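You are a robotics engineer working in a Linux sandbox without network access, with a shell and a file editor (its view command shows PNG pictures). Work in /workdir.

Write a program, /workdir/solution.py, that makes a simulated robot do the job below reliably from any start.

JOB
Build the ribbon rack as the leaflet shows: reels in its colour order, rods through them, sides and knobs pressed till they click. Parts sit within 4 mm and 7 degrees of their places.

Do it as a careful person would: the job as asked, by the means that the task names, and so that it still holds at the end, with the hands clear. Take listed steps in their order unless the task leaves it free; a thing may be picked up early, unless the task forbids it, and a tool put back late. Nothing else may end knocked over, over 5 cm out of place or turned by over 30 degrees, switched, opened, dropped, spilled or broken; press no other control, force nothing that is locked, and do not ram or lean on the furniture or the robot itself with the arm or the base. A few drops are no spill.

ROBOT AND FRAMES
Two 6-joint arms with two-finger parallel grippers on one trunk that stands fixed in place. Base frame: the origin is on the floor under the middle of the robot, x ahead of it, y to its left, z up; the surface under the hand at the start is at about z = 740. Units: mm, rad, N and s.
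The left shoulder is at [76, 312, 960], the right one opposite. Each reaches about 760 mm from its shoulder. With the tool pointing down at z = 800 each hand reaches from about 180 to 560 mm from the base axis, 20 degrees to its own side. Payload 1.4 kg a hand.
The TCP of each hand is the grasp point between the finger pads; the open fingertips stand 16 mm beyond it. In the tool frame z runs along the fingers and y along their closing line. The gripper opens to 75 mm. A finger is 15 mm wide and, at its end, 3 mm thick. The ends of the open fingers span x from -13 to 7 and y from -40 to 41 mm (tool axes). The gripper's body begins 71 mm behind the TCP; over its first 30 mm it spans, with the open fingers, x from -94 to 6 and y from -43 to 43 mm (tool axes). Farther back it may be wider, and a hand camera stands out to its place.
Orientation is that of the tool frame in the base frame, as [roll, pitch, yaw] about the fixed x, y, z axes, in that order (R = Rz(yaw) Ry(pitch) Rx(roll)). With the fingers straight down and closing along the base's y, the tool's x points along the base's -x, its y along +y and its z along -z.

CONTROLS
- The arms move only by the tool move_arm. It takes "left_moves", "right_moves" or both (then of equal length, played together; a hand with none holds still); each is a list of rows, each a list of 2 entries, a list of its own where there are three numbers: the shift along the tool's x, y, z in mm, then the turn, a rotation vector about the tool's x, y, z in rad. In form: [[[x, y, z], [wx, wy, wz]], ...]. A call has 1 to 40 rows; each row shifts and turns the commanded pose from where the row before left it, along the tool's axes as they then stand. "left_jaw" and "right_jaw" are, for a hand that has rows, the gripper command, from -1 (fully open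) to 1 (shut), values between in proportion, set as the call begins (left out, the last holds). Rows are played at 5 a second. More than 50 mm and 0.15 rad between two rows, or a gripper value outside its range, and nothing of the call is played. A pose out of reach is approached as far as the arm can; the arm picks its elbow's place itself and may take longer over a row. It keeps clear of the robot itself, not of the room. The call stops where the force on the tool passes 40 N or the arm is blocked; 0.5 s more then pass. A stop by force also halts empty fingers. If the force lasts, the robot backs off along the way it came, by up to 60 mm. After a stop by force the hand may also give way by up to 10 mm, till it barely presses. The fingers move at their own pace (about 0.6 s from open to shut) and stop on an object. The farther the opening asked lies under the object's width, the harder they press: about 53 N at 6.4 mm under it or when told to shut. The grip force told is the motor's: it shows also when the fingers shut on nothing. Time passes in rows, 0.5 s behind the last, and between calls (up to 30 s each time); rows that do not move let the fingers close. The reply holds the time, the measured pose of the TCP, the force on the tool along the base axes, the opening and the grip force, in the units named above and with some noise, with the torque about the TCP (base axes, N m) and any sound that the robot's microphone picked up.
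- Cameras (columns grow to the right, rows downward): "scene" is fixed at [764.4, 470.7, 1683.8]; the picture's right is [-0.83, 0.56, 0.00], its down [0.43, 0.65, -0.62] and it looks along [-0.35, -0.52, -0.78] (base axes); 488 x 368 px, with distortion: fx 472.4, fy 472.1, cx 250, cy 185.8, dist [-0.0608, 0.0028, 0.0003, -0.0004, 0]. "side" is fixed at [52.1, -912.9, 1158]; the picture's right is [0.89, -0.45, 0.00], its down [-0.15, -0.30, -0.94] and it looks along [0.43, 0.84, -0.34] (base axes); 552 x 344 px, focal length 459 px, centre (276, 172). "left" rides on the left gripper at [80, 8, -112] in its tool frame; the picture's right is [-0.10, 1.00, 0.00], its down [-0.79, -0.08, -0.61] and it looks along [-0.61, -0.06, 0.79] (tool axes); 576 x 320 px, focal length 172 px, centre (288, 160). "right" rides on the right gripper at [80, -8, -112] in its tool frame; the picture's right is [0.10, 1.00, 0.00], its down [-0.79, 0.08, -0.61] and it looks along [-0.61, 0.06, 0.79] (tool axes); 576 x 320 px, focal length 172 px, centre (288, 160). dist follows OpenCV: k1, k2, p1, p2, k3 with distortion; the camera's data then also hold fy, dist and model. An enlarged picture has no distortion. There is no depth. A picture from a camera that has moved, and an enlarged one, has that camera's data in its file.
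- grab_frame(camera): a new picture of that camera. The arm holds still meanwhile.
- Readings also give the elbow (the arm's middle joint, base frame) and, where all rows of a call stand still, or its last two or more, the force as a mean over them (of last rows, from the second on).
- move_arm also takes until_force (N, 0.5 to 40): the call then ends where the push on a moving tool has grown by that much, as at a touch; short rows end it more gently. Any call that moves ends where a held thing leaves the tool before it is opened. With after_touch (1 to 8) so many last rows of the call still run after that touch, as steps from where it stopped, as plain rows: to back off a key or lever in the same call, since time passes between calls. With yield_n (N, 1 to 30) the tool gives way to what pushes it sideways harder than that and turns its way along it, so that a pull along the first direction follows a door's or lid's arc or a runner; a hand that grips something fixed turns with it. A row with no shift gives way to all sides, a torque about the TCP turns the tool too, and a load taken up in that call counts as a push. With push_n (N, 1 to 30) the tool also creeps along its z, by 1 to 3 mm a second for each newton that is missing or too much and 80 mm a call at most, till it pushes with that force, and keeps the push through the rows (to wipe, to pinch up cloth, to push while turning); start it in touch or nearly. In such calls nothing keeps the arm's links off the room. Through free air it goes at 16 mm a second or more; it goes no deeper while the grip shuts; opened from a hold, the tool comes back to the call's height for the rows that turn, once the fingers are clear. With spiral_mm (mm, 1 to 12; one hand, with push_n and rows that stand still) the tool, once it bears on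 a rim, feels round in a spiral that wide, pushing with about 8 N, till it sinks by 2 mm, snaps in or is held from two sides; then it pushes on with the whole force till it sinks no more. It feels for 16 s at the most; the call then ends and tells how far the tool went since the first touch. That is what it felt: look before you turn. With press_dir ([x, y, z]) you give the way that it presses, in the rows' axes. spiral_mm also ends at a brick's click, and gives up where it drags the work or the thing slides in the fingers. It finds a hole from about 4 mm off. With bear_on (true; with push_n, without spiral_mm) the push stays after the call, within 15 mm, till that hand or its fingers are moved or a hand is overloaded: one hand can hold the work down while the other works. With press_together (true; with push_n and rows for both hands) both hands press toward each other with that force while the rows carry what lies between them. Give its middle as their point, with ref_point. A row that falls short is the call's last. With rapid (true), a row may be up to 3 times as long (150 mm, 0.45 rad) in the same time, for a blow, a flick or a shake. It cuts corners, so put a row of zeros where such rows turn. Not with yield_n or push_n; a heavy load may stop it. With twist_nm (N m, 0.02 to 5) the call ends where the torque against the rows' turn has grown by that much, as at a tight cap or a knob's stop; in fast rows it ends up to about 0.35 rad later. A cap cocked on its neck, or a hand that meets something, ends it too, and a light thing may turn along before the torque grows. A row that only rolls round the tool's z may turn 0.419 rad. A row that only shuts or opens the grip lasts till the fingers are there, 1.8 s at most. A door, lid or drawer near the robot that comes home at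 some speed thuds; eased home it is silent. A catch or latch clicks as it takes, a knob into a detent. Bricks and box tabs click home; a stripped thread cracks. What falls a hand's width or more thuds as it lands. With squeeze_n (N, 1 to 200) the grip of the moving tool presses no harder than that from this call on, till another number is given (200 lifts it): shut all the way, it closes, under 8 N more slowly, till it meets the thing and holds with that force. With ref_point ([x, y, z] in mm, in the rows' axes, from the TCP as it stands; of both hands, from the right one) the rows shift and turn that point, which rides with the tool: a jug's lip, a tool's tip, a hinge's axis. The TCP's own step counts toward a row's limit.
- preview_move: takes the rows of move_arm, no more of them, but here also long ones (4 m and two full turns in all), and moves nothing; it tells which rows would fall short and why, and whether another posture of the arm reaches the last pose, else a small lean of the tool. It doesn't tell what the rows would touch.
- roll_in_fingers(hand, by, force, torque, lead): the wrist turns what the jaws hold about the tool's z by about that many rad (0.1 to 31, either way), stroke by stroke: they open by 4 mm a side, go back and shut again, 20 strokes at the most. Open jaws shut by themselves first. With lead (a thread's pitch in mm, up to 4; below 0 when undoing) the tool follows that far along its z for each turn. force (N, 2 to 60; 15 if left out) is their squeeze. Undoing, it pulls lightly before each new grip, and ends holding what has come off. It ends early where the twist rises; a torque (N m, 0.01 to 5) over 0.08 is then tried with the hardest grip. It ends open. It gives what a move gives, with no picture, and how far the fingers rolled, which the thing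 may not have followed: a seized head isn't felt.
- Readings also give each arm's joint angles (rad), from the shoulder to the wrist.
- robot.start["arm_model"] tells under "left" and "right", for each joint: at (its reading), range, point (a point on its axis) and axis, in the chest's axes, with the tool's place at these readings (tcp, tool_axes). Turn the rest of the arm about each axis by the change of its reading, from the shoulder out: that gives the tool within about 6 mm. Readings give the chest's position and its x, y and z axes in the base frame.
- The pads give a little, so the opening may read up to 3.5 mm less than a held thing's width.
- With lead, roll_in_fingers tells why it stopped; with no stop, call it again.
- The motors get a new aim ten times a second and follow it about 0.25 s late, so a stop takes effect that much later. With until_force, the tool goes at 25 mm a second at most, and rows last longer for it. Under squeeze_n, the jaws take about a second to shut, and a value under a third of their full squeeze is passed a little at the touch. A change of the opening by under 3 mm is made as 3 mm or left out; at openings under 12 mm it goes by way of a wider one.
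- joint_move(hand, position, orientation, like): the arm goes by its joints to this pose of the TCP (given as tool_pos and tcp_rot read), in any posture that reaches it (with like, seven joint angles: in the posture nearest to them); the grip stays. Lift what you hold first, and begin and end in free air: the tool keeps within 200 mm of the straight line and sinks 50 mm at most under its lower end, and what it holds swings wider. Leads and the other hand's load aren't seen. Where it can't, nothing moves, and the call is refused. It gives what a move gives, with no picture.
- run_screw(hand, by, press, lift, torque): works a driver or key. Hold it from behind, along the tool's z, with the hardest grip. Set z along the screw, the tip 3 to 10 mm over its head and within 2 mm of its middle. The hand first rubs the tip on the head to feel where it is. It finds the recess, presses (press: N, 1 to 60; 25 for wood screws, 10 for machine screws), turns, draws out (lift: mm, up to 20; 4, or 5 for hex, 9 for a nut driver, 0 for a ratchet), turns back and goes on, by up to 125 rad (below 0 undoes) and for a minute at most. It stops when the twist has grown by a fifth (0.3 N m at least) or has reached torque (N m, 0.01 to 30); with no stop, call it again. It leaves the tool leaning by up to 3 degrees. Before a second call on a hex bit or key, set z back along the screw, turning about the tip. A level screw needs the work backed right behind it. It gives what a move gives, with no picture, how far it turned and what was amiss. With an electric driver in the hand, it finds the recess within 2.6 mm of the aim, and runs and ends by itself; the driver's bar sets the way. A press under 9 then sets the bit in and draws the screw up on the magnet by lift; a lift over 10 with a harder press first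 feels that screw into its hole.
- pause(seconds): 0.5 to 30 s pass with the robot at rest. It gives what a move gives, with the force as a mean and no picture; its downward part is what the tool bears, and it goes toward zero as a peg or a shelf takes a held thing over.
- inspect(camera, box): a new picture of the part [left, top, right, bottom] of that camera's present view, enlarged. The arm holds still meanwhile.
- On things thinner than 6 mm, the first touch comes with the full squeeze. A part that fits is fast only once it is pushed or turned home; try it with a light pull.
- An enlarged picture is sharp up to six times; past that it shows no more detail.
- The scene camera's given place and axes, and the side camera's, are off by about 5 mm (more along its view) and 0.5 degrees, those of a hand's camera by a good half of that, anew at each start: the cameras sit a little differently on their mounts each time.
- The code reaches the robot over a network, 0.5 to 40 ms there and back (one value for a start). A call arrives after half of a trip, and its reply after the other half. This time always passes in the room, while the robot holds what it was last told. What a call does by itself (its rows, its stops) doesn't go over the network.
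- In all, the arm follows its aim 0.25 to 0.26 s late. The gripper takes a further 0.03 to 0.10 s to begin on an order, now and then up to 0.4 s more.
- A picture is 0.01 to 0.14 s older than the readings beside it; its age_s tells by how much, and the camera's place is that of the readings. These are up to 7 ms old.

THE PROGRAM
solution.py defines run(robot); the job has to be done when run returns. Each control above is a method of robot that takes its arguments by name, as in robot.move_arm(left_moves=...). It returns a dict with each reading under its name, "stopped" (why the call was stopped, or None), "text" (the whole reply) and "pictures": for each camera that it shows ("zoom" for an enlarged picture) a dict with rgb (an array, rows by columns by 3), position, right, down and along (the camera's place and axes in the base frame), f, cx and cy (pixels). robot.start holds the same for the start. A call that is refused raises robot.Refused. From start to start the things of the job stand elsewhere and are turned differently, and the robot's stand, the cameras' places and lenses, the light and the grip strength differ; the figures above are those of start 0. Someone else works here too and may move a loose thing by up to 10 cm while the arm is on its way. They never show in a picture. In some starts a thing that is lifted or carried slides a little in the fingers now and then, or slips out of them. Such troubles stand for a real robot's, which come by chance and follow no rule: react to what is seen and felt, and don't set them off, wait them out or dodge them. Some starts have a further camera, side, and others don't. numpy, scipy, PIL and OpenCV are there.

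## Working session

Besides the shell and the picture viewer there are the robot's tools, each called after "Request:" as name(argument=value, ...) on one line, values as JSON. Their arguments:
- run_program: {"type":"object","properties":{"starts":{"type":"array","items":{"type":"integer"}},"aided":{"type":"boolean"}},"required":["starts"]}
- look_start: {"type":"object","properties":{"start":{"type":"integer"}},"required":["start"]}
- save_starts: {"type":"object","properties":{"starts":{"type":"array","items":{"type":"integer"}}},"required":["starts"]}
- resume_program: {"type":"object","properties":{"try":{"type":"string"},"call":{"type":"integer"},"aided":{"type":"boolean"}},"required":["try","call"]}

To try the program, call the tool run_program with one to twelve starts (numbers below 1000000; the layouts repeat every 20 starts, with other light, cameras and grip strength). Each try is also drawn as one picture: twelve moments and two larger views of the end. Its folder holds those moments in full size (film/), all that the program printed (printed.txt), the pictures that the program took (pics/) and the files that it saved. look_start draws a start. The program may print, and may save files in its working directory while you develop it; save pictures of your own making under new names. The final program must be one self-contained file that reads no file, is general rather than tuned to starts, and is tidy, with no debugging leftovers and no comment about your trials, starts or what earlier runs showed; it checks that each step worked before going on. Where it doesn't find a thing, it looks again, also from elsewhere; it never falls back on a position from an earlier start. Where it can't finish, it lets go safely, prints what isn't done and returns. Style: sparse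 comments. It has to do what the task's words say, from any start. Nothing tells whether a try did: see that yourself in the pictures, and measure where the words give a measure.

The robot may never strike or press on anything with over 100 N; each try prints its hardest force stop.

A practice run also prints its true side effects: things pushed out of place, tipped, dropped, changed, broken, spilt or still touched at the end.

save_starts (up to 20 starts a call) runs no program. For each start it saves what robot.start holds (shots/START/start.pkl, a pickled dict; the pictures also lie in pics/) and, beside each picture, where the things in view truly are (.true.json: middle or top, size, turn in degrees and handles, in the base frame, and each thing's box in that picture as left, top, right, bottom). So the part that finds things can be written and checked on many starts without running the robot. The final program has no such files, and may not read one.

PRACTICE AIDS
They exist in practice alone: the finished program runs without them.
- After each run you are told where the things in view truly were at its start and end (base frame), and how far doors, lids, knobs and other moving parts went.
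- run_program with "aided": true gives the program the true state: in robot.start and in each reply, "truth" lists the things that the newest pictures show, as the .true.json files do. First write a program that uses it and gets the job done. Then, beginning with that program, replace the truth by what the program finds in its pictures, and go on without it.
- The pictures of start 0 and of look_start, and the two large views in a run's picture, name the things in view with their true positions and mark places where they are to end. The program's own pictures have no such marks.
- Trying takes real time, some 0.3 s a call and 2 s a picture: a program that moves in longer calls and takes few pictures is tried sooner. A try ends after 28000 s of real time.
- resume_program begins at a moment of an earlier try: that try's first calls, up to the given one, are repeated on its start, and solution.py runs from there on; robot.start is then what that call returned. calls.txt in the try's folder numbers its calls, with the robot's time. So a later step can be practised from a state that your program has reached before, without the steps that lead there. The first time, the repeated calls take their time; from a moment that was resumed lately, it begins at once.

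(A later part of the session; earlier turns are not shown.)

View /workdir/v/a.png

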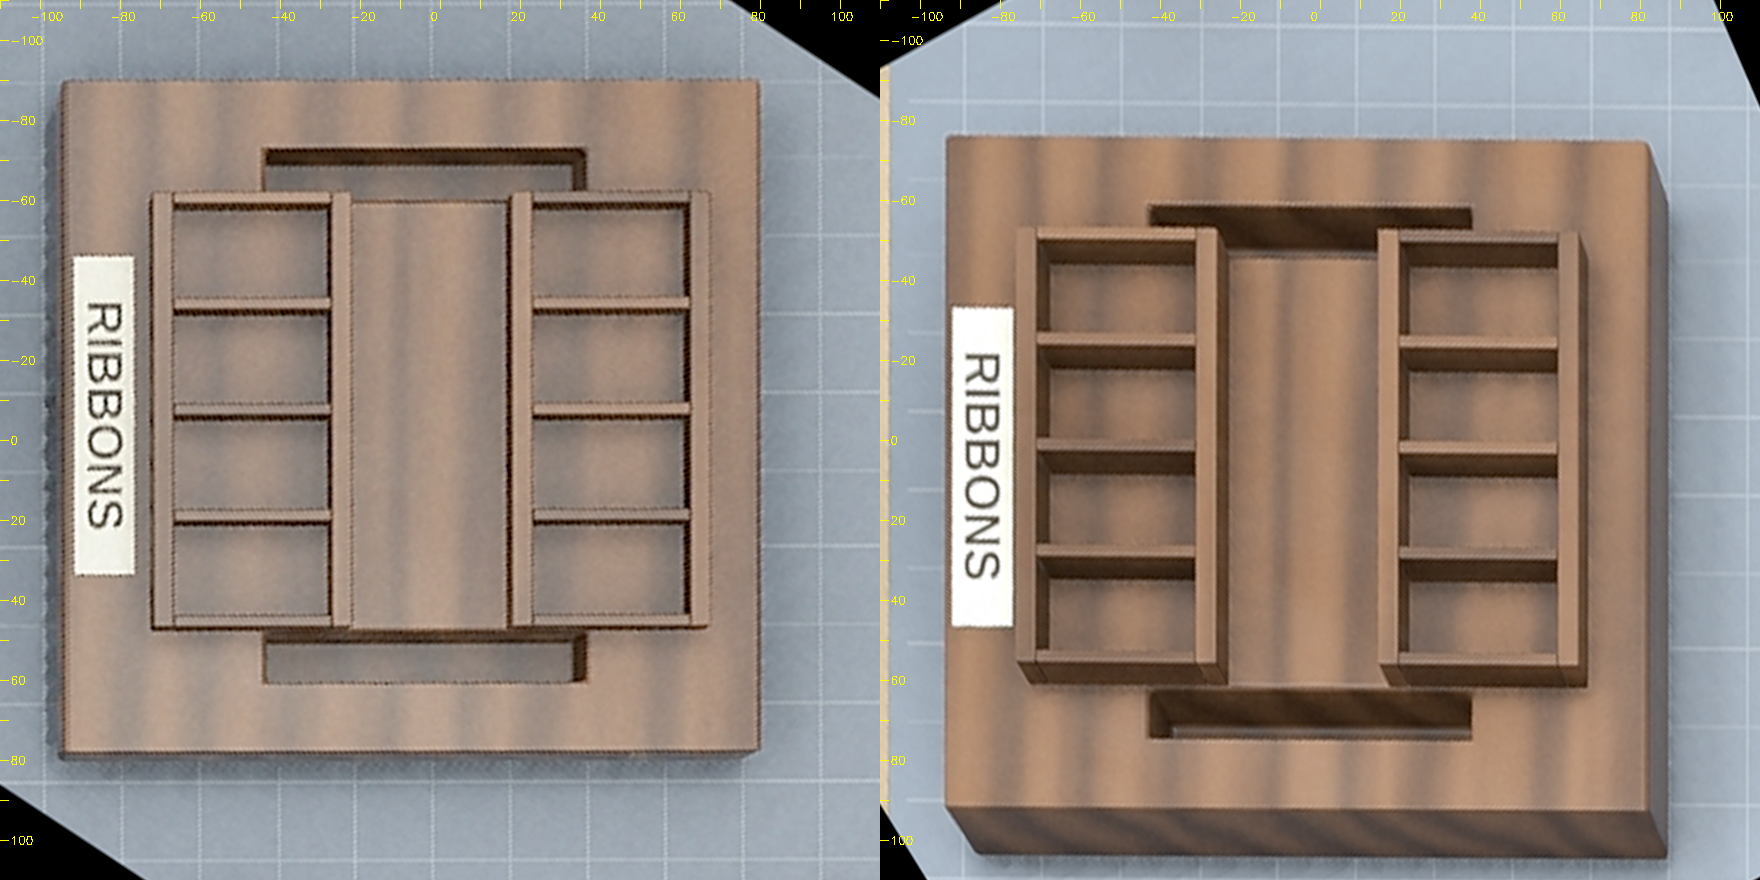

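View /workdir/v/b.png

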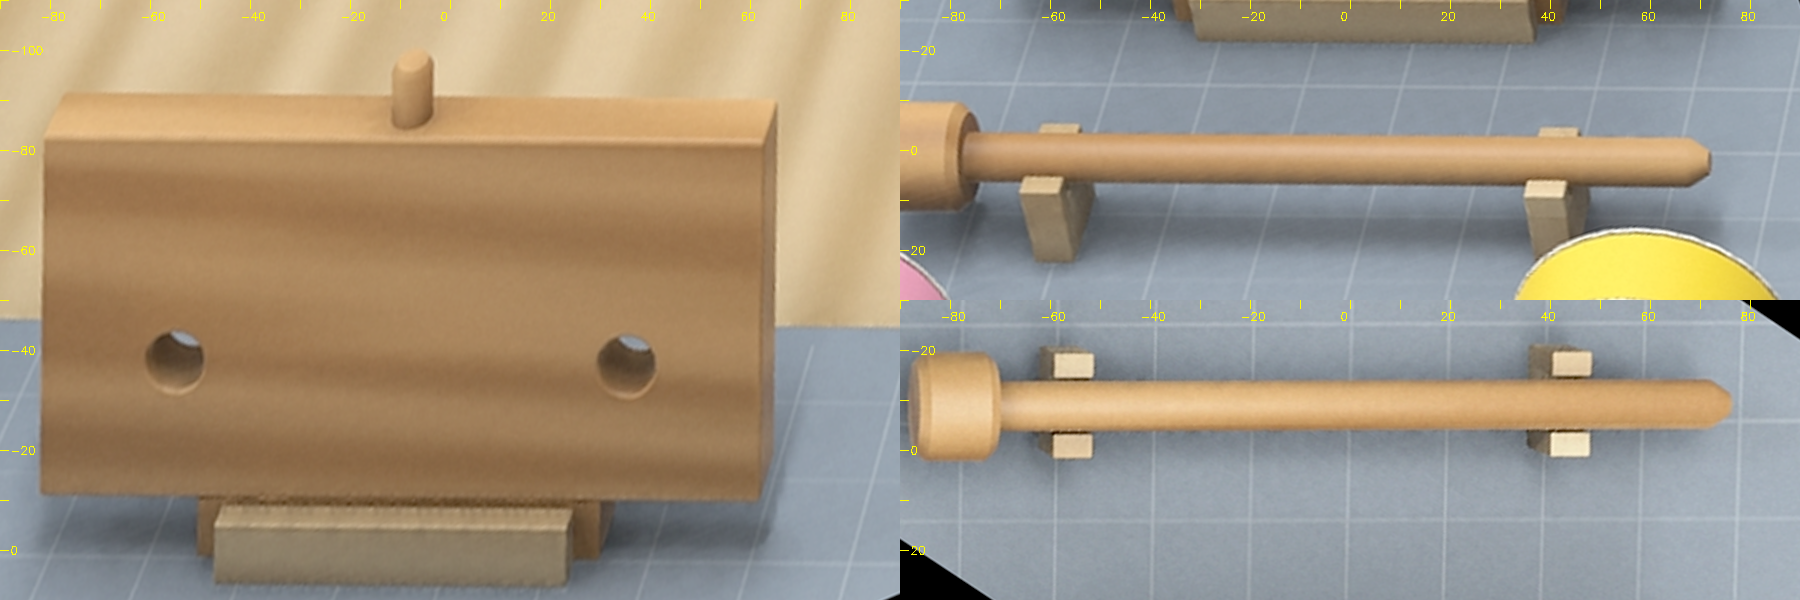

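```bash
mkdir -p /workdir/src; cd /workdir; cat > src/a_math.py <<'EOF'
import itertools

import cv2
import numpy as np
from scipy.spatial import ConvexHull
from scipy.spatial.transform import Rotation

EX, EY, EZ = np.eye(3)


def rot(v):
    return cv2.Rodrigues(np.asarray(v, float))[0]


def rotvec(R):
    return Rotation.from_matrix(R).as_rotvec()


def unit(v):
    v = np.asarray(v, float)
    return v / (np.linalg.norm(v, axis=-1, keepdims=True) + 1e-12)


def norm(v):
    return float(np.linalg.norm(v))


def pose(p=(0, 0, 0), R=None):
    T = np.eye(4)
    T[:3, 3] = p
    if R is not None:
        T[:3, :3] = R
    return T


def inv(T):
    return pose(-T[:3, :3].T @ T[:3, 3], T[:3, :3].T)


def apply(T, X):
    return np.asarray(X, float) @ T[:3, :3].T + T[:3, 3]


def nudged(T, d):
    """T shifted by d[:3] and turned about its own origin by d[3:], both in the outer frame."""
    d = np.asarray(d, float)
    return pose(T[:3, 3] + d[:3], rot(d[3:]) @ T[:3, :3] if len(d) > 3 else T[:3, :3])


def gap(A, B):
    """The nudge that takes A to B."""
    return np.r_[B[:3, 3] - A[:3, 3], rotvec(B[:3, :3] @ A[:3, :3].T)]


def swing(a, b):
    """The least rotation that takes direction a to direction b."""
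    c = np.cross(unit(a), unit(b))
    return rot(unit(c) * np.arctan2(norm(c), unit(a) @ unit(b)))
EOF
cat > src/b_shapes.py <<'EOF'
class Solid:
    """A convex piece: a box, a cylinder along one axis, or the hull of some points."""

    def __init__(self, lo, hi, colour, axis=None, points=None, edges=True):
        self.lo, self.hi = np.array(lo, float), np.array(hi, float)
        self.mid, self.half = (self.lo + self.hi) / 2, (self.hi - self.lo) / 2
        self.colour, self.axis, self.edges = np.array(colour, float), axis, edges
        self.reach = norm(self.half)
        corners = np.array(list(itertools.product((-1, 1), repeat=3))) * self.half + self.mid
        if axis is not None:
            ring = self._ring(np.arange(24) * np.pi / 12)
            tip = np.eye(3)[axis]
            self.normals = np.vstack([tip, -tip, ring])
            self.offsets = self.normals @ self.mid + np.linalg.norm(self.normals * self.half, axis=1)
            self.points = np.vstack([self.mid + (ring[::2] + s * tip) * self.half for s in (-1, 1)])
            return
        self.points = corners if points is None else np.array(points, float)
        planes = np.unique(ConvexHull(self.points).equations.round(6), axis=0)
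        self.normals, self.offsets = planes[:, :3], -planes[:, 3]
        on = np.abs(self.points @ self.normals.T - self.offsets) < 1e-3
        self.lines = [(self.points[i], self.points[j]) for i, j in itertools.combinations(range(len(on)), 2)
                      if (on[i] & on[j]).sum() >= 2]

    def _ring(self, a):
        ring = np.zeros((len(a), 3))
        ring[:, (self.axis + 1) % 3], ring[:, (self.axis + 2) % 3] = np.cos(a), np.sin(a)
        return ring

    def outline(self, eye, step):
        """Points and tangents along the edges, with a cylinder's limbs as seen from eye."""
        out, lines = [], []
        if self.axis is None:
            lines = self.lines
        else:
            tip, r = np.eye(3)[self.axis], self.half[(self.axis + 1) % 3]
            n = max(12, int(2 * np.pi * r / step))
            a = (np.arange(n) + 0.5) * 2 * np.pi / n
            for s in (-1, 1):
                out.append((self.mid + (self._ring(a) + s * tip) * self.half, self._ring(a + np.pi / 2)))
            e = eye - self.mid
            u, v = e[(self.axis + 1) % 3], e[(self.axis + 2) % 3]
            if np.hypot(u, v) > r:
                limbs = self._ring(np.arctan2(v, u) + np.array([-1, 1]) * np.arccos(r / np.hypot(u, v)))
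                lines = [(self.mid + (w - tip) * self.half, self.mid + (w + tip) * self.half) for w in limbs]
        for a, b in lines:
            length = norm(b - a)
            if length > 0.6 * step:
                n = max(1, int(length / step))
                out.append((a + np.outer((np.arange(n) + 0.5) / n, b - a), np.tile((b - a) / length, (n, 1))))
        if not out:
            return np.zeros((0, 3)), np.zeros((0, 3))
        return np.vstack([o[0] for o in out]), np.vstack([o[1] for o in out])

    def distance(self, X):
        return (X @ self.normals.T - self.offsets).max(-1)


def box(x, y, z, colour, **kw):
    return Solid(*zip(sorted(x), sorted(y), sorted(z)), colour, **kw)


def cylinder(axis, span, radius, colour, at=(0, 0, 0), **kw):
    lo, hi = np.array(at, float) - radius, np.array(at, float) + radius
    lo[axis], hi[axis] = sorted(span)
    return Solid(lo, hi, colour, axis=axis, **kw)


def hull(points, colour, **kw):
    return Solid(np.min(points, 0), np.max(points, 0), colour, points=points, **kw)


class Body:
    def __init__(self, name, solids, T, kind=None):
        self.name, self.solids, self.T, self.kind = name, solids, T, kind or name

    @property
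    def at(self):
        return self.T[:3, 3]

    def distance(self, X):
        X = apply(inv(self.T), X)
        return np.min([s.distance(X) for s in self.solids], axis=0)
EOF
cat > src/c_kit.py <<'EOF'
# The kit's drawing. Its frame lies on the mat, under the middle of the rack; the label faces -x.
MAT, TABLE, BLOCK = (122, 140, 162), (196, 165, 108), (186, 158, 112)
WALNUT, OAK, WHITE, BORE = (112, 76, 52), (200, 146, 84), (215, 212, 205), (95, 92, 88)
SHADOW, PLASTIC = (45, 30, 20), (38, 38, 38)
RIBBON = dict(red=(200, 45, 45), orange=(235, 130, 40), yellow=(230, 200, 50), green=(65, 155, 70),
              teal=(45, 170, 165), blue=(50, 95, 195), purple=(125, 70, 180), pink=(230, 130, 180))
MAT_X, MAT_Y, GRID, GRID_AT = (-110, 160), (-420, 420), 20.0, (0.0, 0.0)
DECK, ROW, PITCH, SIDE_Y, AXLE, SIDE_TOP = 18.0, 45.0, 26.4, 61.0, 45.0, 89.0
CRADLES = dict(red=(115.5, -165), blue=(115.5, -235), purple=(-44.5, -165), green=(-44.5, -235),
               teal=(115.5, 165), yellow=(115.5, 235), orange=(-44.5, 165), pink=(-44.5, 235))
STORE_X = 35.5


def mat_solids():
    s = [box(MAT_X, MAT_Y, (-10, 0), MAT), box((-3000, 3000), (-3000, 3000), (-40, -10), TABLE, edges=False)]
    for x, y in CRADLES.values():
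        s += [box((x + k * 17, x + k * 23), (y - 11, y + 11), (0, 6), BLOCK) for k in (-1, 1)]
    for g in (-1, 1):
        s += [box((STORE_X + k * 8, STORE_X + k * 13), (g * 200 - 10, g * 200 + 10), (0, 3), BLOCK) for k in (-1, 1)]
        s += [box((STORE_X - 35, STORE_X + 35), (g * 375 + k * 6.5, g * 375 + k * 12.5), (0, 10), BLOCK) for k in (-1, 1)]
        s += [box((STORE_X + j * 50 - 4, STORE_X + j * 50 + 4), (g * 305 + k * 5.5, g * 305 + k * 10.5), (0, 20), BLOCK)
              for j in (-1, 1) for k in (-1, 1)]
        s += [box((132.5, 158.5), (g * 38 - 4, g * 38 + 4), (0, 8), BLOCK)]
    return s


def base_solids():
    s = [box((-92, 85), (-85, 85), (0, DECK), WALNUT), box((-87.5, -72.5), (-40, 40), (DECK - 1, DECK + 0.2), (235, 232, 220))]
    for g in (-1, 1):
        s.append(box((-40.3, 40.3), (g * 54.7, g * 67.3), (DECK - 1, DECK + 0.05), SHADOW))
        s += [box((g * ROW + k * 19.7, g * ROW + k * 24.7), (-54.3, 54.3), (DECK, DECK + 8), WALNUT) for k in (-1, 1)]
        s += [box((g * ROW - 19.7, g * ROW + 19.7), (k * PITCH - 1.5, k * PITCH + 1.5), (DECK, DECK + 8), WALNUT) for k in range(-2, 3)]
    return s


def reel_solids(colour):
    return [cylinder(1, (-10.5, -9.5), 27, WHITE), cylinder(1, (9.5, 10.5), 27, WHITE), cylinder(1, (-9.5, 9.5), 26, colour),
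            cylinder(1, (-10.55, 10.55), 23, colour), cylinder(1, (-10.6, 10.6), 10.5, WHITE), cylinder(1, (-10.65, 10.65), 7.5, BORE)]


def side_solids():
    """Origin at the middle of the shoulder that comes to lie on the deck."""
    return [box((-72, 72), (-6, 6), (0, SIDE_TOP - DECK), OAK), box((-40, 40), (-6, 6), (-12, 0), OAK),
            cylinder(2, (SIDE_TOP - DECK, SIDE_TOP - DECK + 12), 4, OAK)] + \
           [cylinder(1, (-6.05, 6.05), 6, (90, 60, 32), at=(g * ROW, 0, AXLE - DECK)) for g in (-1, 1)]


def rod_solids():
    """Origin under the head; the tip points along -y."""
    return [cylinder(1, (0, 16), 11, OAK), cylinder(1, (-144, 0), 5, OAK), cylinder(1, (-148, -144), 3, OAK, edges=False)]


def knob_solids():
    """The hole opens toward +y."""
    return [cylinder(1, (-10, 10), 11, WALNUT), cylinder(1, (9, 10.05), 5.5, SHADOW)]


def rail_solids():
    return [box((-11, 11), (-76, 76), (-6, 6), WALNUT)] + \
           [cylinder(2, (-6.05, 6.05), 4.75, SHADOW, at=(0, g * SIDE_Y, 0)) for g in (-1, 1)]


def kit_bodies():
    """Every part where the kit stores it."""
    bodies = [Body("mat", mat_solids(), pose()), Body("base", base_solids(), pose()),
              Body("rail", rail_solids(), pose((145.5, 0, 14)))]
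    bodies += [Body(c, reel_solids(RIBBON[c]), pose((x, y, 27)), "reel") for c, (x, y) in CRADLES.items()]
    for word, g in (("left", 1), ("right", -1)):
        bodies += [Body(word + " side", side_solids(), pose((STORE_X, g * 375, 12)), "side"),
                   Body(word + " rod", rod_solids(), pose((STORE_X - 66, g * 305, 19), rot(EZ * np.pi / 2)), "rod"),
                   Body(word + " knob", knob_solids(), pose((STORE_X, g * 200, 11)), "knob")]
    return {b.name: b for b in bodies}
EOF
cat > src/d_vision.py <<'EOF'
class Eye:
    """A camera pose (x right, y down, z along) that several pictures may share."""

    def __init__(self, T):
        self.T = T


class View:
    def __init__(self, picture, eye):
        self.eye, self.f = eye, float(picture["f"])
        self.centre = np.array([picture["cx"], picture["cy"]], float) - 0.5
        rgb = np.ascontiguousarray(picture["rgb"][..., :3])
        if picture.get("dist") is not None:
            K = np.array([[self.f, 0, self.centre[0]], [0, picture.get("fy", self.f), self.centre[1]], [0, 0, 1]])
            flat = K.copy()
            flat[1, 1] = self.f
            rgb = cv2.undistort(rgb, K, np.array(picture["dist"], float), None, flat)
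        self.rgb = rgb
        self.size = np.array(rgb.shape[1::-1])
        self.tone = cv2.GaussianBlur(tone(rgb), (0, 0), 0.7)

    def project(self, X):
        C = apply(inv(self.eye.T), X)
        return self.centre + self.f * C[..., :2] / np.maximum(C[..., 2:], 1.0), C[..., 2]

    def rays(self, uv):
        d = (np.asarray(uv, float) - self.centre) / self.f
        return np.concatenate([d, np.ones(d.shape[:-1] + (1,))], -1) @ self.eye.T[:3, :3].T

    def inside(self, uv, margin=0):
        return ((uv >= margin) & (uv <= self.size - 1 - margin)).all(-1)


def tone(rgb):
    return np.log(np.asarray(rgb, np.float32) + 25)


def camera_pose(picture):
    R = np.column_stack([picture[k] for k in ("right", "down", "along")])
    return pose(picture["position"], Rotation.from_matrix(R).as_matrix())


def cast(bodies, origin, rays):
    """First hit of each ray: its depth, the solid's running number and its shaded colour."""
    depth, which = np.full(len(rays), np.inf), np.full(len(rays), -1)
    colour = np.zeros((len(rays), 3))
    length = np.linalg.norm(rays, axis=1)
    k = -1
    for body in bodies:
        R = body.T[:3, :3]
        o, d = (origin - body.at) @ R, rays @ R
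        mids = np.array([s.mid for s in body.solids]) - o
        reach = np.array([s.reach for s in body.solids])
        slack = (mids ** 2).sum(1) - reach ** 2
        near = (mids @ d.T >= np.sqrt(np.maximum(slack, 0))[:, None] * length) | (slack < 0)[:, None]
        for s, mask in zip(body.solids, near):
            k += 1
            i = np.flatnonzero(mask)
            if not len(i):
                continue
            slope = d[i] @ s.normals.T + 1e-12
            t = (s.offsets - s.normals @ o) / slope
            entering = np.where(slope < 0, t, -np.inf)
            face = entering.argmax(1)
            enter = entering[np.arange(len(i)), face]
            hit = (enter < np.where(slope > 0, t, np.inf).min(1)) & (enter > 0) & (enter < depth[i])
            i, up = i[hit], s.normals[face[hit]] @ R[2]
            depth[i], which[i] = enter[hit], k
            colour[i] = s.colour * (0.68 + 0.32 * up[:, None])
    return depth, which, colour


class Edges:
    """Visible points of the model's edges in one view, with the change of colour expected across each."""

    def __init__(self, view, bodies, wanted, spacing=7.0, grid=True):
        self.view, self.bodies = view, bodies
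        eye = view.eye.T[:3, 3]
        parts, k = [], -1
        for b, body in enumerate(bodies):
            local = apply(inv(body.T), eye)
            for s in body.solids:
                k += 1
                if body not in wanted or not s.edges:
                    continue
                uv, z = view.project(apply(body.T, s.mid))
                if z < -s.reach or (z > 2 * s.reach and not view.inside(uv, -2.5 * view.f * s.reach / z)):
                    continue
                P, D = s.outline(local, max(1.0, spacing * max(norm(local - s.mid), 80) / view.f))
                parts.append((P, D, np.full(len(P), b), np.full(len(P), k), np.zeros(len(P), bool)))
            if body.name == "mat" and body in wanted and grid:
                P, D = grid_marks()
                first = k + 1 - len(body.solids)
                parts.append((P, D, np.full(len(P), b), np.full(len(P), first), np.ones(len(P), bool)))
        parts.append((np.zeros((0, 3)), np.zeros((0, 3)), np.zeros(0, int), np.zeros(0, int), np.zeros(0, bool)))
        self.P, self.D, self.body, self.solid, self.ridge = (np.concatenate(c) for c in zip(*parts))
        X, D = self.world()
        self.uv, z = view.project(X)
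        t = view.project(X + 0.1 * D)[0] - self.uv
        self.tangent = unit(t)
        self.normal = self.tangent[:, ::-1] * [1, -1]
        self.z = z
        across = np.abs((unit(X - eye) * np.cross(D, EZ)).sum(1))
        fine = view.f / np.maximum(z, 1) * np.sqrt(np.maximum(1 - across ** 2, 0)) > 0.75
        self.keep((z > 20) & view.inside(self.uv, 4) & (np.linalg.norm(t, axis=1) * z > 0.025 * view.f) & (fine | ~self.ridge))
        wide = np.where(self.ridge, 3.0, 1.1)[:, None] * self.normal
        n = len(self.uv)
        depth, which, colour = cast(bodies, eye, view.rays(np.vstack([self.uv - wide, self.uv + wide])))
        own = (which.reshape(2, n) == self.solid)
        clear = depth.reshape(2, n).min(0) > self.z - 2.0 - 6 * self.z / view.f
        change = tone(colour[n:]) - tone(colour[:n])
        self.change = np.where(self.ridge[:, None], 0.1, change)
        sharp = own.any(0) & clear & (np.linalg.norm(change, axis=1) > 0.22) & (which.reshape(2, n) >= 0).all(0)
        self.keep(np.where(self.ridge, own.all(0), sharp))

    def keep(self, mask):
        for name, value in list(vars(self).items()):
            if isinstance(value, np.ndarray):
                setattr(self, name, value[mask])

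    def world(self):
        T = np.array([b.T for b in self.bodies])[self.body]
        return np.einsum("nij,nj->ni", T[:, :3, :3], self.P) + T[:, :3, 3], np.einsum("nij,nj->ni", T[:, :3, :3], self.D)

    def search(self, reach):
        """How well the picture answers at each whole offset along the normals, and the best three spots."""
        n = len(self.uv)
        self.answer = np.zeros((n, 2 * reach + 3))
        self.spots, self.strength = np.zeros((n, 3)), np.zeros((n, 3))
        if not n:
            return
        offsets = np.arange(-reach - 3, reach + 4)
        line = self.uv[:, None] + offsets[:, None] * self.normal[:, None]
        profile = np.zeros((n, len(offsets), 3))
        for along in (-2.0, -0.7, 0.7, 2.0):
            at = (line + along * self.tangent[:, None]).astype(np.float32)
            profile += cv2.remap(self.view.tone, at[..., 0], at[..., 1], cv2.INTER_LINEAR, borderMode=cv2.BORDER_REPLICATE) / 4
        step = profile[:, 3:-1] - profile[:, 1:-3]
        crest = np.minimum(profile[:, 2:-2] - profile[:, :-4], profile[:, 2:-2] - profile[:, 4:]).mean(2)
        bend = (profile[:, 2:-2] - (profile[:, :-4] + profile[:, 4:]) / 2).mean(2)
        size = np.linalg.norm(self.change, axis=1)[:, None]
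        fit = np.einsum("nkc,nc->nk", step, self.change) / size
        alike = np.clip((fit / (np.linalg.norm(step, axis=2) + 1e-6) - 0.45) / 0.35, 0, 1)
        ridge = self.ridge[:, None]
        raw = np.where(ridge, bend, fit)
        self.answer = np.where(ridge, np.clip(crest / 0.035, 0, 1) * (crest < 0.3),
                               np.clip(fit / (0.1 + 0.22 * size), 0, 1) * alike)
        a, b, c = raw[:, :-2], raw[:, 1:-1], raw[:, 2:]
        peak = np.where((b > a) & (b >= c) & (self.answer[:, 1:-1] > 0.3), self.answer[:, 1:-1] + 0.3 * np.tanh(b), 0)
        best = np.argsort(-peak, axis=1)[:, :3]
        fine = np.arange(-reach, reach + 1) + 0.5 * (a - c) / np.minimum(a - 2 * b + c, -1e-9) * (peak > 0)
        self.spots = np.take_along_axis(fine, best, 1)
        self.strength = np.minimum(np.take_along_axis(peak, best, 1), 1)

    def residuals(self, scale):
        """Distance to the likeliest spot, its weight, and its slope with respect to a shift of the point."""
        X = self.world()[0]
        uv, z = self.view.project(X)
        miss = self.spots - ((uv - self.uv) * self.normal).sum(1)[:, None]
        weight = self.strength / (1 + (miss / scale) ** 2) ** 2
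        pick = weight.argmax(1)[:, None]
        flat = (uv - self.view.centre) / self.view.f
        slope = np.column_stack([self.normal, -(self.normal * flat).sum(1)]) * (self.view.f / z)[:, None]
        return X, np.take_along_axis(miss, pick, 1)[:, 0], np.take_along_axis(weight, pick, 1)[:, 0], slope @ self.view.eye.T[:3, :3].T


def grid_marks():
    xs = np.arange(np.ceil((MAT_X[0] + 5 - GRID_AT[0]) / GRID) * GRID + GRID_AT[0], MAT_X[1] - 5, GRID)
    ys = np.arange(np.ceil((MAT_Y[0] + 5 - GRID_AT[1]) / GRID) * GRID + GRID_AT[1], MAT_Y[1] - 5, GRID)
    a = [(x, y + k * GRID, 0) for x in xs for y in ys[:-1] for k in (0.3, 0.7)]
    b = [(x + k * GRID, y, 0) for x in xs[:-1] for y in ys for k in (0.3, 0.7)]
    return np.array(a + b), np.array([EY] * len(a) + [EX] * len(b))
EOF
cat > dev.py <<'EOF'
import glob, pickle, sys, time
def load(upto='z'):
    g = {}
    for f in sorted(glob.glob('/workdir/src/*.py')):
        if f.split('/')[-1][0] <= upto:
            exec(compile(open(f).read(), f, 'exec'), g)
    return g
EOF
cat > devlib.py <<'EOF'
import dev, pickle, time, sys, glob
globals().update(dev.load())
def draw(view, E, scale=2, colour_by_weight=True, sc=1.5):
    im = cv2.resize(view.rgb, None, fx=scale, fy=scale, interpolation=cv2.INTER_CUBIC)
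    if len(E.uv):
        X, r, w, J = E.residuals(sc)
        uv = view.project(X)[0]
        for p, t, ww, rg in zip(uv, E.tangent, w, E.ridge):
            q = (p + 0.5) * scale - 0.5
            c = ((0, 255, 255) if rg else (0, 255, 0)) if ww > 0.3 else (255, 0, 0)
            cv2.line(im, tuple(((q - 2 * t) * 16).astype(int)), tuple(((q + 2 * t) * 16).astype(int)), c, 1, cv2.LINE_AA, 4)
    return im
def tile(ims, cols, out):
    w = max(i.shape[1] for i in ims); h = max(i.shape[0] for i in ims)
    W = np.zeros((h * ((len(ims) + cols - 1) // cols), w * cols, 3), np.uint8)
    for k, im in enumerate(ims): W[k // cols * h:k // cols * h + im.shape[0], k % cols * w:k % cols * w + im.shape[1]] = im
    cv2.imwrite(out, W[..., ::-1])
EOF
cat > t1.py <<'EOF'
from devlib import *
bodies = kit_bodies(); B = list(bodies.values())
groups = {}
for s in (0, 6, 12):
    for c, n, b, p in pickle.load(open(f'runs/004_start{s}/geo.pkl', 'rb')):
        if (s, c) not in groups:
            K = pose((b[0] + 3.5, b[1], 750))
            groups[s, c] = (Eye(inv(K) @ camera_pose(p)), [])
        groups[s, c][1].append((n, View(p, groups[s, c][0])))
if True:
    bodies['rail'].solids = bodies['rail'].solids
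for key, (eye, views) in groups.items():
    Bs = [b for b in B if not (key[0] == 6 and b.name == 'rail')]
    T0 = eye.T.copy()
    for reach, scales in ((40, (30, 20, 12, 8)), (12, (6, 4, 3)), (5, (2, 1.5, 1.5))):
        t = time.time()
        Es = [Edges(v, Bs, Bs, grid=False) for n, v in views]
        for E in Es: E.search(reach)
        for sc in scales:
            for it in range(3):
                H = np.diag([1/25]*3 + [1/0.01**2]*3); g = H @ gap(eye.T, T0)
                for E in Es:
                    X, r, w, J = E.residuals(sc)
                    A = -np.hstack([J, np.cross(X - eye.T[:3, 3], J)])
                    H = H + (A.T * w) @ A / sc**2; g = g + (A.T * w) @ r / sc**2
                eye.T = nudged(eye.T, np.linalg.solve(H, g))
    print(key, gap(T0, eye.T).round(4), [(len(E.uv), round(float((E.residuals(1.5)[2] > .3).mean()), 2)) for E in Es], time.time() - t)
    tile([draw(v, E, 1) for (n, v), E in zip(views, Es)], 4, f'v/g{key[0]}{key[1]}.png')
pickle.dump({k: e.T for k, (e, v) in groups.items()}, open('eyes.pkl', 'wb'))
EOF
python3 t1.py
```

```text
(0, 'scene') [-1.3514e+00  6.5350e-01  2.6720e+00  6.2000e-03 -2.0000e-04 -3.0000e-03] [(1196, 0.81), (535, 0.42), (456, 0.56), (473, 0.48), (618, 0.57), (889, 0.75), (901, 0.72), (628, 0.58)] 0.167280912399292
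(0, 'side') [ 1.2451e+00 -1.2000e+00 -5.9633e+00 -3.2000e-03 -7.4000e-03  1.3000e-03] [(1616, 0.72), (641, 0.44), (628, 0.39), (996, 0.49), (549, 0.27), (1188, 0.61), (1132, 0.66), (709, 0.69)] 0.2065746784210205
(6, 'scene') [ 1.0677 -0.8097  1.2294  0.0024 -0.0088 -0.    ] [(1087, 0.81), (446, 0.49), (556, 0.54), (641, 0.61), (529, 0.57), (927, 0.69), (935, 0.75), (444, 0.33)] 0.16320228576660156
(6, 'side') [ 1.975  -0.9442  2.6616 -0.0073 -0.0031 -0.0028] [(955, 0.71), (442, 0.55), (387, 0.56), (559, 0.55), (436, 0.61), (947, 0.74), (599, 0.82), (342, 0.67)] 0.1417384147644043
(12, 'scene') [ 2.7716e+00  9.2561e+00  4.6360e+00 -3.6000e-03  5.6000e-03 -9.0000e-04] [(1243, 0.79), (519, 0.32), (526, 0.42), (666, 0.42), (764, 0.53), (1137, 0.74), (1145, 0.69), (546, 0.68)] 0.17548227310180664
(12, 'side') [ 5.3740e-01  7.0295e+00 -3.2722e+00  6.1000e-03  2.1000e-03 -3.0000e-04] [(1717, 0.77), (588, 0.48), (775, 0.45), (857, 0.59), (590, 0.41), (1197, 0.61), (1259, 0.65), (705, 0.67)] 0.22166776657104492
```

View /workdir/v/g12scene.png

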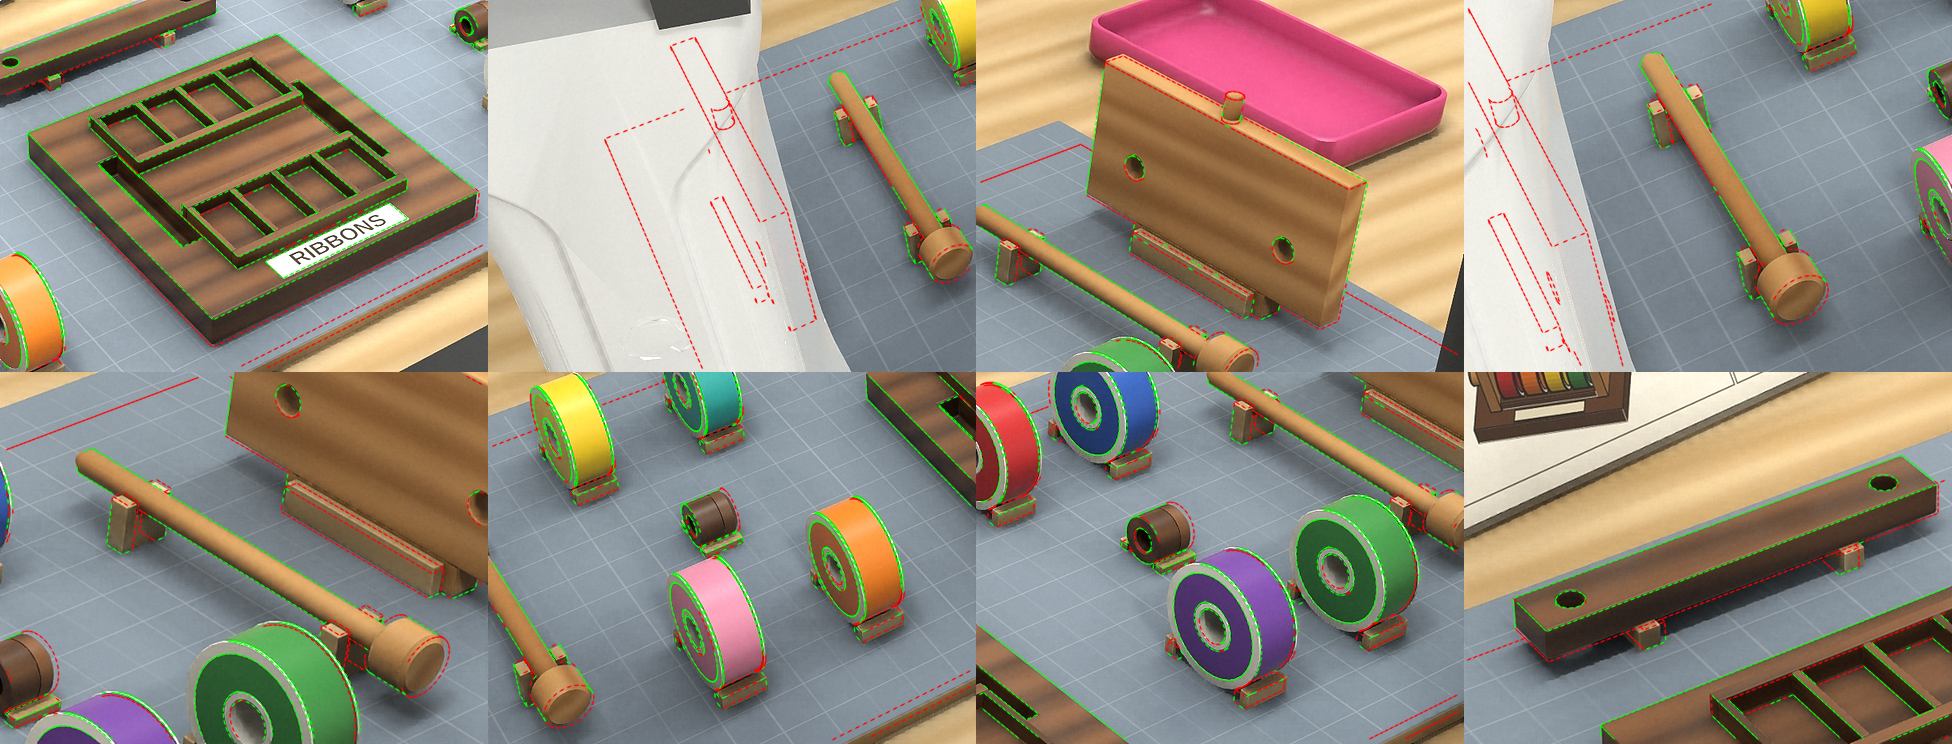

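```bash
cd /workdir; cat > t2.py <<'EOF'
from devlib import *
eyes = pickle.load(open('eyes.pkl', 'rb'))
import collections
# grid phase & mat extents
for s in (0, 6, 12):
    for c, n, b, p in pickle.load(open(f'runs/004_start{s}/geo.pkl', 'rb')):
        if n not in ('kL','kR','rail','rodR','rodL'): continue
        v = View(p, Eye(eyes[s, c]))
        U, V = np.meshgrid(np.arange(-130, 200, .25), np.arange(-480, 480, .25), indexing='ij')
        uv = v.project(np.stack([U, V, 0 * U], -1))[0].astype(np.float32)
        im = cv2.remap(v.rgb, uv[..., 0], uv[..., 1], cv2.INTER_LINEAR).astype(np.float32)
        m = (im[..., 2] > im[..., 0] * 1.05) & (im[...,1]>im[...,0]) & (im[..., 2] < im[..., 0] * 1.6)
        m = cv2.erode(m.astype(np.uint8), np.ones((15, 15))) > 0
        g = im.mean(2); h = (g - cv2.GaussianBlur(g, (0, 0), 4)) * m
        out = []
        for ax, co in ((1, U[:, 0]), (0, V[0])):
            pr = h.sum(ax)
            ph = np.angle((pr * np.exp(2j * np.pi * co / 20 * 1)).sum()) / 2 / np.pi * 20
            fold = np.bincount((np.round(co * 4).astype(int)) % 80, pr)
            out.append(np.argmax(fold) / 4)
        if m.sum()>1000: print(s, c, n, out, U[m].min(), U[m].max(), V[m].min(), V[m].max())
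EOF
python3 t2.py
```

```text
0 scene rodL [np.float64(5.0), np.float64(10.0)] -98.0 142.0 192.75 410.0
0 scene rodR [np.float64(5.0), np.float64(9.75)] -99.75 144.5 -391.5 -185.25
0 scene kL [np.float64(5.0), np.float64(9.75)] -111.75 127.0 87.0 339.75
0 scene kR [np.float64(5.0), np.float64(9.75)] -111.75 99.25 -367.75 -100.75
0 scene rail [np.float64(5.25), np.float64(9.75)] 80.5 182.75 -138.0 124.25
0 side rodL [np.float64(5.5), np.float64(9.75)] -81.0 182.5 154.25 425.75
0 side rodR [np.float64(5.25), np.float64(9.5)] -66.25 182.5 -345.75 -163.5
0 side kL [np.float64(5.5), np.float64(10.0)] -112.75 159.25 114.25 425.25
0 side kR [np.float64(5.25), np.float64(9.75)] -113.0 182.5 -308.5 -50.5
0 side rail [np.float64(5.75), np.float64(10.0)] 91.75 182.75 -96.5 164.5
6 scene rodL [np.float64(5.0), np.float64(9.5)] -95.25 157.25 189.75 425.75
6 scene rodR [np.float64(5.25), np.float64(9.5)] -82.25 148.25 -397.75 -183.25
6 scene kL [np.float64(5.0), np.float64(9.75)] -112.25 101.25 103.25 370.5
6 scene kR [np.float64(5.0), np.float64(9.75)] -113.0 138.5 -326.25 -86.25
6 scene rail [np.float64(5.25), np.float64(9.75)] 85.5 183.5 -115.75 145.0
6 side rodL [np.float64(5.0), np.float64(9.25)] -83.5 176.5 189.0 385.0
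6 side rodR [np.float64(5.0), np.float64(9.75)] -84.25 180.25 -425.5 -200.5
6 side kL [np.float64(5.0), np.float64(9.5)] -112.25 182.0 65.5 376.0
6 side kR [np.float64(5.25), np.float64(9.75)] -112.5 182.25 -357.75 -86.5
6 side rail [np.float64(5.0), np.float64(9.75)] 67.25 182.5 -121.0 136.75
12 scene rodL [np.float64(5.5), np.float64(9.75)] -89.75 182.25 176.5 361.5
12 scene rodR [np.float64(5.5), np.float64(9.75)] -68.0 182.25 -419.75 -183.75
12 scene kL [np.float64(5.5), np.float64(9.75)] -112.25 182.0 77.0 334.25
12 scene kR [np.float64(5.5), np.float64(9.75)] -112.25 182.0 -383.5 -103.0
12 scene rail [np.float64(6.0), np.float64(9.75)] 100.75 182.5 -112.75 111.0
12 side rodL [np.float64(5.5), np.float64(10.0)] -84.0 182.25 173.25 425.5
12 side rodR [np.float64(5.5), np.float64(9.75)] -75.25 182.5 -344.75 -141.0
12 side kL [np.float64(5.25), np.float64(10.0)] -113.0 182.0 128.25 425.5
12 side kR [np.float64(5.5), np.float64(9.75)] -113.0 182.25 -316.25 -7.0
12 side rail [np.float64(5.75), np.float64(10.25)] 106.25 182.5 -91.5 163.5
```

```bash
cd /workdir; sed -i 's/^MAT_X, MAT_Y, GRID, GRID_AT = .*/MAT_X, MAT_Y, GRID, GRID_AT = (-114.5, 185.5), (-428, 428), 20.0, (5.5, 10.0)/' src/c_kit.py
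cat > t3.py <<'EOF'
from devlib import *
eyes0 = pickle.load(open('eyes.pkl', 'rb'))
bodies = kit_bodies(); B = list(bodies.values())
first = {}
for b in B:
    first.setdefault(b.kind, b)
groups = {}
for s in (0, 6, 12):
    for c, n, b, p in pickle.load(open(f'runs/004_start{s}/geo.pkl', 'rb')):
        groups.setdefault((s, c), (Eye(eyes0[s, c]), []))
        groups[s, c][1].append((n, View(p, groups[s, c][0])))
idx = {}; N = 0
for k in groups: idx[k] = N; N += 6
for kind, b in first.items():
    for i in range(len(b.solids)): idx[kind, i] = N; N += 6
for b in B: idx[b.name] = N; N += 3
tot = np.zeros(N)
def remake(b):
    b.solids = [Solid(s.lo, s.hi, s.colour, axis=s.axis, edges=s.edges) for s in b.solids]
for rnd, (reach, sc) in enumerate(((9, 4), (7, 2.5), (5, 1.5), (4, 1.2), (4, 1.0))):
    H = np.zeros((N, N)); g = np.zeros(N)
    for key, (eye, views) in groups.items():
        Bs = [b for b in B if not (key[0] == 6 and b.name == 'rail')]
        flat = [(b, i) for b in Bs for i in range(len(b.solids))]
        for n, v in views:
            E = Edges(v, Bs, Bs); E.search(reach)
            X, r, w, J = E.residuals(sc)
            A = np.zeros((len(r), N))
            A[:, idx[key]:idx[key] + 6] = -np.hstack([J, np.cross(X - eye.T[:3, 3], J)])
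            for k in np.unique(E.solid):
                b, i = flat[k]; s = b.solids[i]; m = (E.solid == k) & ~E.ridge
                u = (E.P[m] - s.mid) / s.half; Jl = J[m] @ b.T[:3, :3]
                o = idx[b.kind, i]
                A[m, o:o + 3] = Jl * (1 - u) / 2; A[m, o + 3:o + 6] = Jl * (1 + u) / 2
                if b.name not in ('mat', 'base'): A[m, idx[b.name]:idx[b.name] + 3] = J[m]
            H += (A.T * w) @ A / sc**2; g += (A.T * w) @ r / sc**2
    P = np.full(N, 1 / 1.5**2)
    for k in groups: P[idx[k]:idx[k] + 6] = 1e-4
    for b in B: P[idx[b.name]:idx[b.name] + 3] = 1 / .3**2
    H += np.diag(P); g -= P * tot
    for kind, b in first.items():
        for i, s in enumerate(b.solids):
            if s.axis is not None:
                o = idx[kind, i]; a, c = (s.axis + 1) % 3, (s.axis + 2) % 3
                rows = [{o + 3 + a: 1, o + a: -1, o + 3 + c: -1, o + c: 1}]
                if kind in ('reel', 'rod', 'knob'): rows += [{o + a: 1, o + 3 + a: 1}, {o + c: 1, o + 3 + c: 1}]
                for d in rows:
                    v = np.zeros(N); v[list(d)] = list(d.values()); H += 1e4 * np.outer(v, v)
    d = np.linalg.solve(H, g); tot += d; C = np.sqrt(np.diag(np.linalg.inv(H)))
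    for k, (eye, _) in groups.items(): eye.T = nudged(eye.T, d[idx[k]:idx[k] + 6])
    for b in B:
        b.T = nudged(b.T, d[idx[b.name]:idx[b.name] + 3])
        for i, s in enumerate(b.solids):
            o = idx[b.kind, i]; dd = d[o:o + 6].copy()
            if b.kind == 'reel' and i >= 2 or (b.kind,i) in (('side',3),('side',4)): dd[[1, 4]] = 0
            if (b.kind,i) in (('rail',1),('rail',2),('base',1),('base',2),('base',10),('mat',0)): dd[[2,5]] = 0
            if (b.kind,i) in (('knob',1),): dd[[1,4]] = 0
            s.lo += dd[:3]; s.hi += dd[3:]
        remake(b)
np.set_printoptions(suppress=True, linewidth=200, precision=1)
for kind, b in first.items():
    for i, s in enumerate(b.solids):
        o = idx[kind, i]
        if kind=='mat':
            if i: print('m', i, (s.mid).round(1), (2*s.half).round(1), round(s.hi[2],1))
            else: print(s.lo,s.hi)
        else: print(kind, i, s.lo, s.hi)
for b in B: print(b.name, b.at, end='; ')
pickle.dump({k: e.T for k, (e, v) in groups.items()}, open('eyes2.pkl', 'wb'))
EOF
python3 t3.py
```

```text
[-113.9 -429.3  -10. ] [185.3 429.7   0. ]
m 1 [  0.   0. -25.] [6000. 6000.   30.] -10.0
m 2 [  94.3 -164.8    3.5] [ 6.5 21.4  7. ] 7.0
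m 3 [ 136.1 -165.4    3.5] [ 5.6 22.7  5. ] 6.1
m 4 [  94.2 -234.7    3.5] [ 6.2 21.5  7.2] 7.1
m 5 [ 135.8 -234.8    3.8] [ 8.8 22.   7.2] 7.4
m 6 [ -64.9 -164.8    3.5] [ 8.2 21.1  7.3] 7.1
m 7 [ -23.3 -164.9    3.5] [ 7.7 21.5  7. ] 7.0
m 8 [ -65.  -234.8    3.5] [ 8.  21.3  7.2] 7.1
m 9 [ -23.5 -234.7    3.7] [ 7.9 21.7  7.4] 7.4
m 10 [ 94.4 165.3   3.3] [ 6.8 21.2  7.1] 6.9
m 11 [136.  165.2   3.5] [ 8.7 21.2  7. ] 7.0
m 12 [ 94.1 235.3   3.4] [ 5.9 21.7  7. ] 6.9
m 13 [135.7 235.2   3.4] [ 8.4 21.3  7.2] 7.0
m 14 [-64.9 165.3   3.6] [ 8.2 21.6  7.3] 7.3
m 15 [-23.7 165.3   3.5] [ 8.3 21.4  7.3] 7.1
m 16 [-65.6 235.2   3.6] [ 6.7 21.8  7.4] 7.3
m 17 [-23.6 235.1   3.5] [ 8.3 21.3  6.6] 6.8
m 18 [  24.1 -199.7    1.9] [ 5.  19.9  3.4] 3.6
m 19 [  47.5 -199.8    2. ] [ 4.8 19.8  3.6] 3.8
m 20 [  35.8 -383.8    5.8] [69.5  5.  11.4] 11.5
m 21 [  35.8 -365.5    5.9] [69.8  4.9 11.6] 11.7
m 22 [ -14.3 -312.9    9.3] [ 7.6  4.8 18.9] 18.8
m 23 [ -14.2 -296.6    9.3] [ 7.8  4.8 18.8] 18.7
m 24 [  85.8 -312.9    9.4] [ 7.8  4.8 18.8] 18.8
m 25 [  85.8 -296.6    9.4] [ 7.6  4.7 18.8] 18.8
m 26 [145.7 -39.7   3.8] [27.7  7.9  7.5] 7.6
m 27 [ 24.2 200.2   1.9] [ 5.2 20.   3.5] 3.6
m 28 [ 46.8 200.3   1.9] [ 6.1 19.9  3.7] 3.8
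m 29 [ 35.7 366.    5.9] [69.8  5.2 11.4] 11.7
m 30 [ 35.6 384.3   5. ] [69.3  4.7 11.3] 10.7
m 31 [-14.3 297.    9.4] [ 8.   4.6 18.9] 18.8
m 32 [-14.3 313.4   9.3] [ 7.7  4.7 18.9] 18.8
m 33 [ 85.7 297.1   9.4] [ 7.9  4.7 18.7] 18.8
m 34 [ 85.8 313.2   9.4] [ 7.6  5.1 18.8] 18.7
m 35 [145.8  40.2   3.9] [27.7  7.9  7.5] 7.6
base 0 [-90.9 -84.4   0.5] [85.2 85.  17.6]
base 1 [-88.4 -39.8  17. ] [-73.1  40.3  18.2]
base 2 [-40.1 -67.1  17. ] [ 41.2 -54.5  18.1]
base 3 [-69.4 -54.1  18.1] [-64.2  54.4  26. ]
base 4 [-24.5 -54.2  18.2] [-19.4  54.4  25.8]
base 5 [-64.8 -54.3  18.2] [-25.6 -51.3  25.8]
base 6 [-64.6 -27.7  18.2] [-26.1 -24.8  25.8]
base 7 [-64.7  -1.2  18.2] [-26.1   1.7  25.8]
base 8 [-64.2  25.1  18.2] [-25.4  28.3  25.8]
base 9 [-64.1  51.7  18.1] [-25.4  54.7  25.7]
base 10 [-39.9  55.3  17. ] [41.3 67.7 18.1]
base 11 [ 20.8 -54.3  18.2] [25.9 54.4 25.8]
base 12 [ 65.7 -54.   18.2] [70.6 54.5 25.7]
base 13 [ 25.5 -54.3  18.2] [ 64.6 -51.2  25.8]
base 14 [ 25.9 -27.7  18.2] [ 64.8 -24.7  25.8]
base 15 [25.8 -1.2 18.2] [64.9  1.7 25.8]
base 16 [25.3 25.3 18.2] [64.9 28.1 25.8]
base 17 [25.3 51.8 18.2] [64.8 54.6 25.8]
rail 0 [-10.5 -75.5  -5.5] [11.  75.8  5.7]
rail 1 [ -4.5 -65.3  -6. ] [  4.8 -56.1   6. ]
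rail 2 [-4.5 56.5 -6. ] [ 4.8 65.8  6. ]
reel 0 [-27.  -10.6 -27. ] [27.  -9.3 27. ]
reel 1 [-26.9   9.8 -26.9] [26.9 11.1 26.9]
reel 2 [-26.9  -9.5 -26.9] [26.9  9.5 26.9]
reel 3 [-23.  -10.6 -23. ] [23.  10.6 23. ]
reel 4 [-10.5 -10.6 -10.5] [10.5 10.6 10.5]
reel 5 [ -7.8 -10.7  -7.8] [ 7.8 10.7  7.8]
side 0 [-71.4  -5.7   0.6] [71.9  5.9 71.8]
side 1 [-39.8  -5.8 -11.1] [40.2  6.1  0. ]
side 2 [-3.7 -3.8 72.3] [ 4.1  4.  82.6]
side 3 [-50.5  -6.   22. ] [-39.2   6.   33.3]
side 4 [39.5 -6.  22.1] [50.8  6.  33.4]
rod 0 [-10.8   0.5 -10.8] [10.8 14.7 10.8]
rod 1 [  -4.9 -143.9   -5. ] [ 4.9 -0.3  4.9]
rod 2 [  -3. -148.   -3.] [   3. -144.    3.]
knob 0 [-10.9  -7.8 -10.9] [10.9  9.9 10.9]
knob 1 [-4.9  9.  -4.9] [ 4.9 10.1  4.9]
mat [0. 0. 0.]; base [0. 0. 0.]; rail [145.5   0.   13.9]; red [ 115.8 -165.    26.9]; blue [ 115.8 -235.    26.9]; purple [ -44.3 -164.9   26.9]; green [ -44.2 -234.9   26.9]; teal [115.8 165.   27. ]; yellow [115.7 235.   26.9]; orange [-44.2 165.   26.9]; pink [-44.3 235.   26.9]; left side [ 35.5 375.   12.1]; left rod [-30.6 305.3  18.8]; left knob [ 35.7 200.   10.6]; right side [  35.5 -374.9   12.1]; right rod [ -30.4 -304.8   18.9]; right knob [  35.7 -200.    10.6]; 
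```

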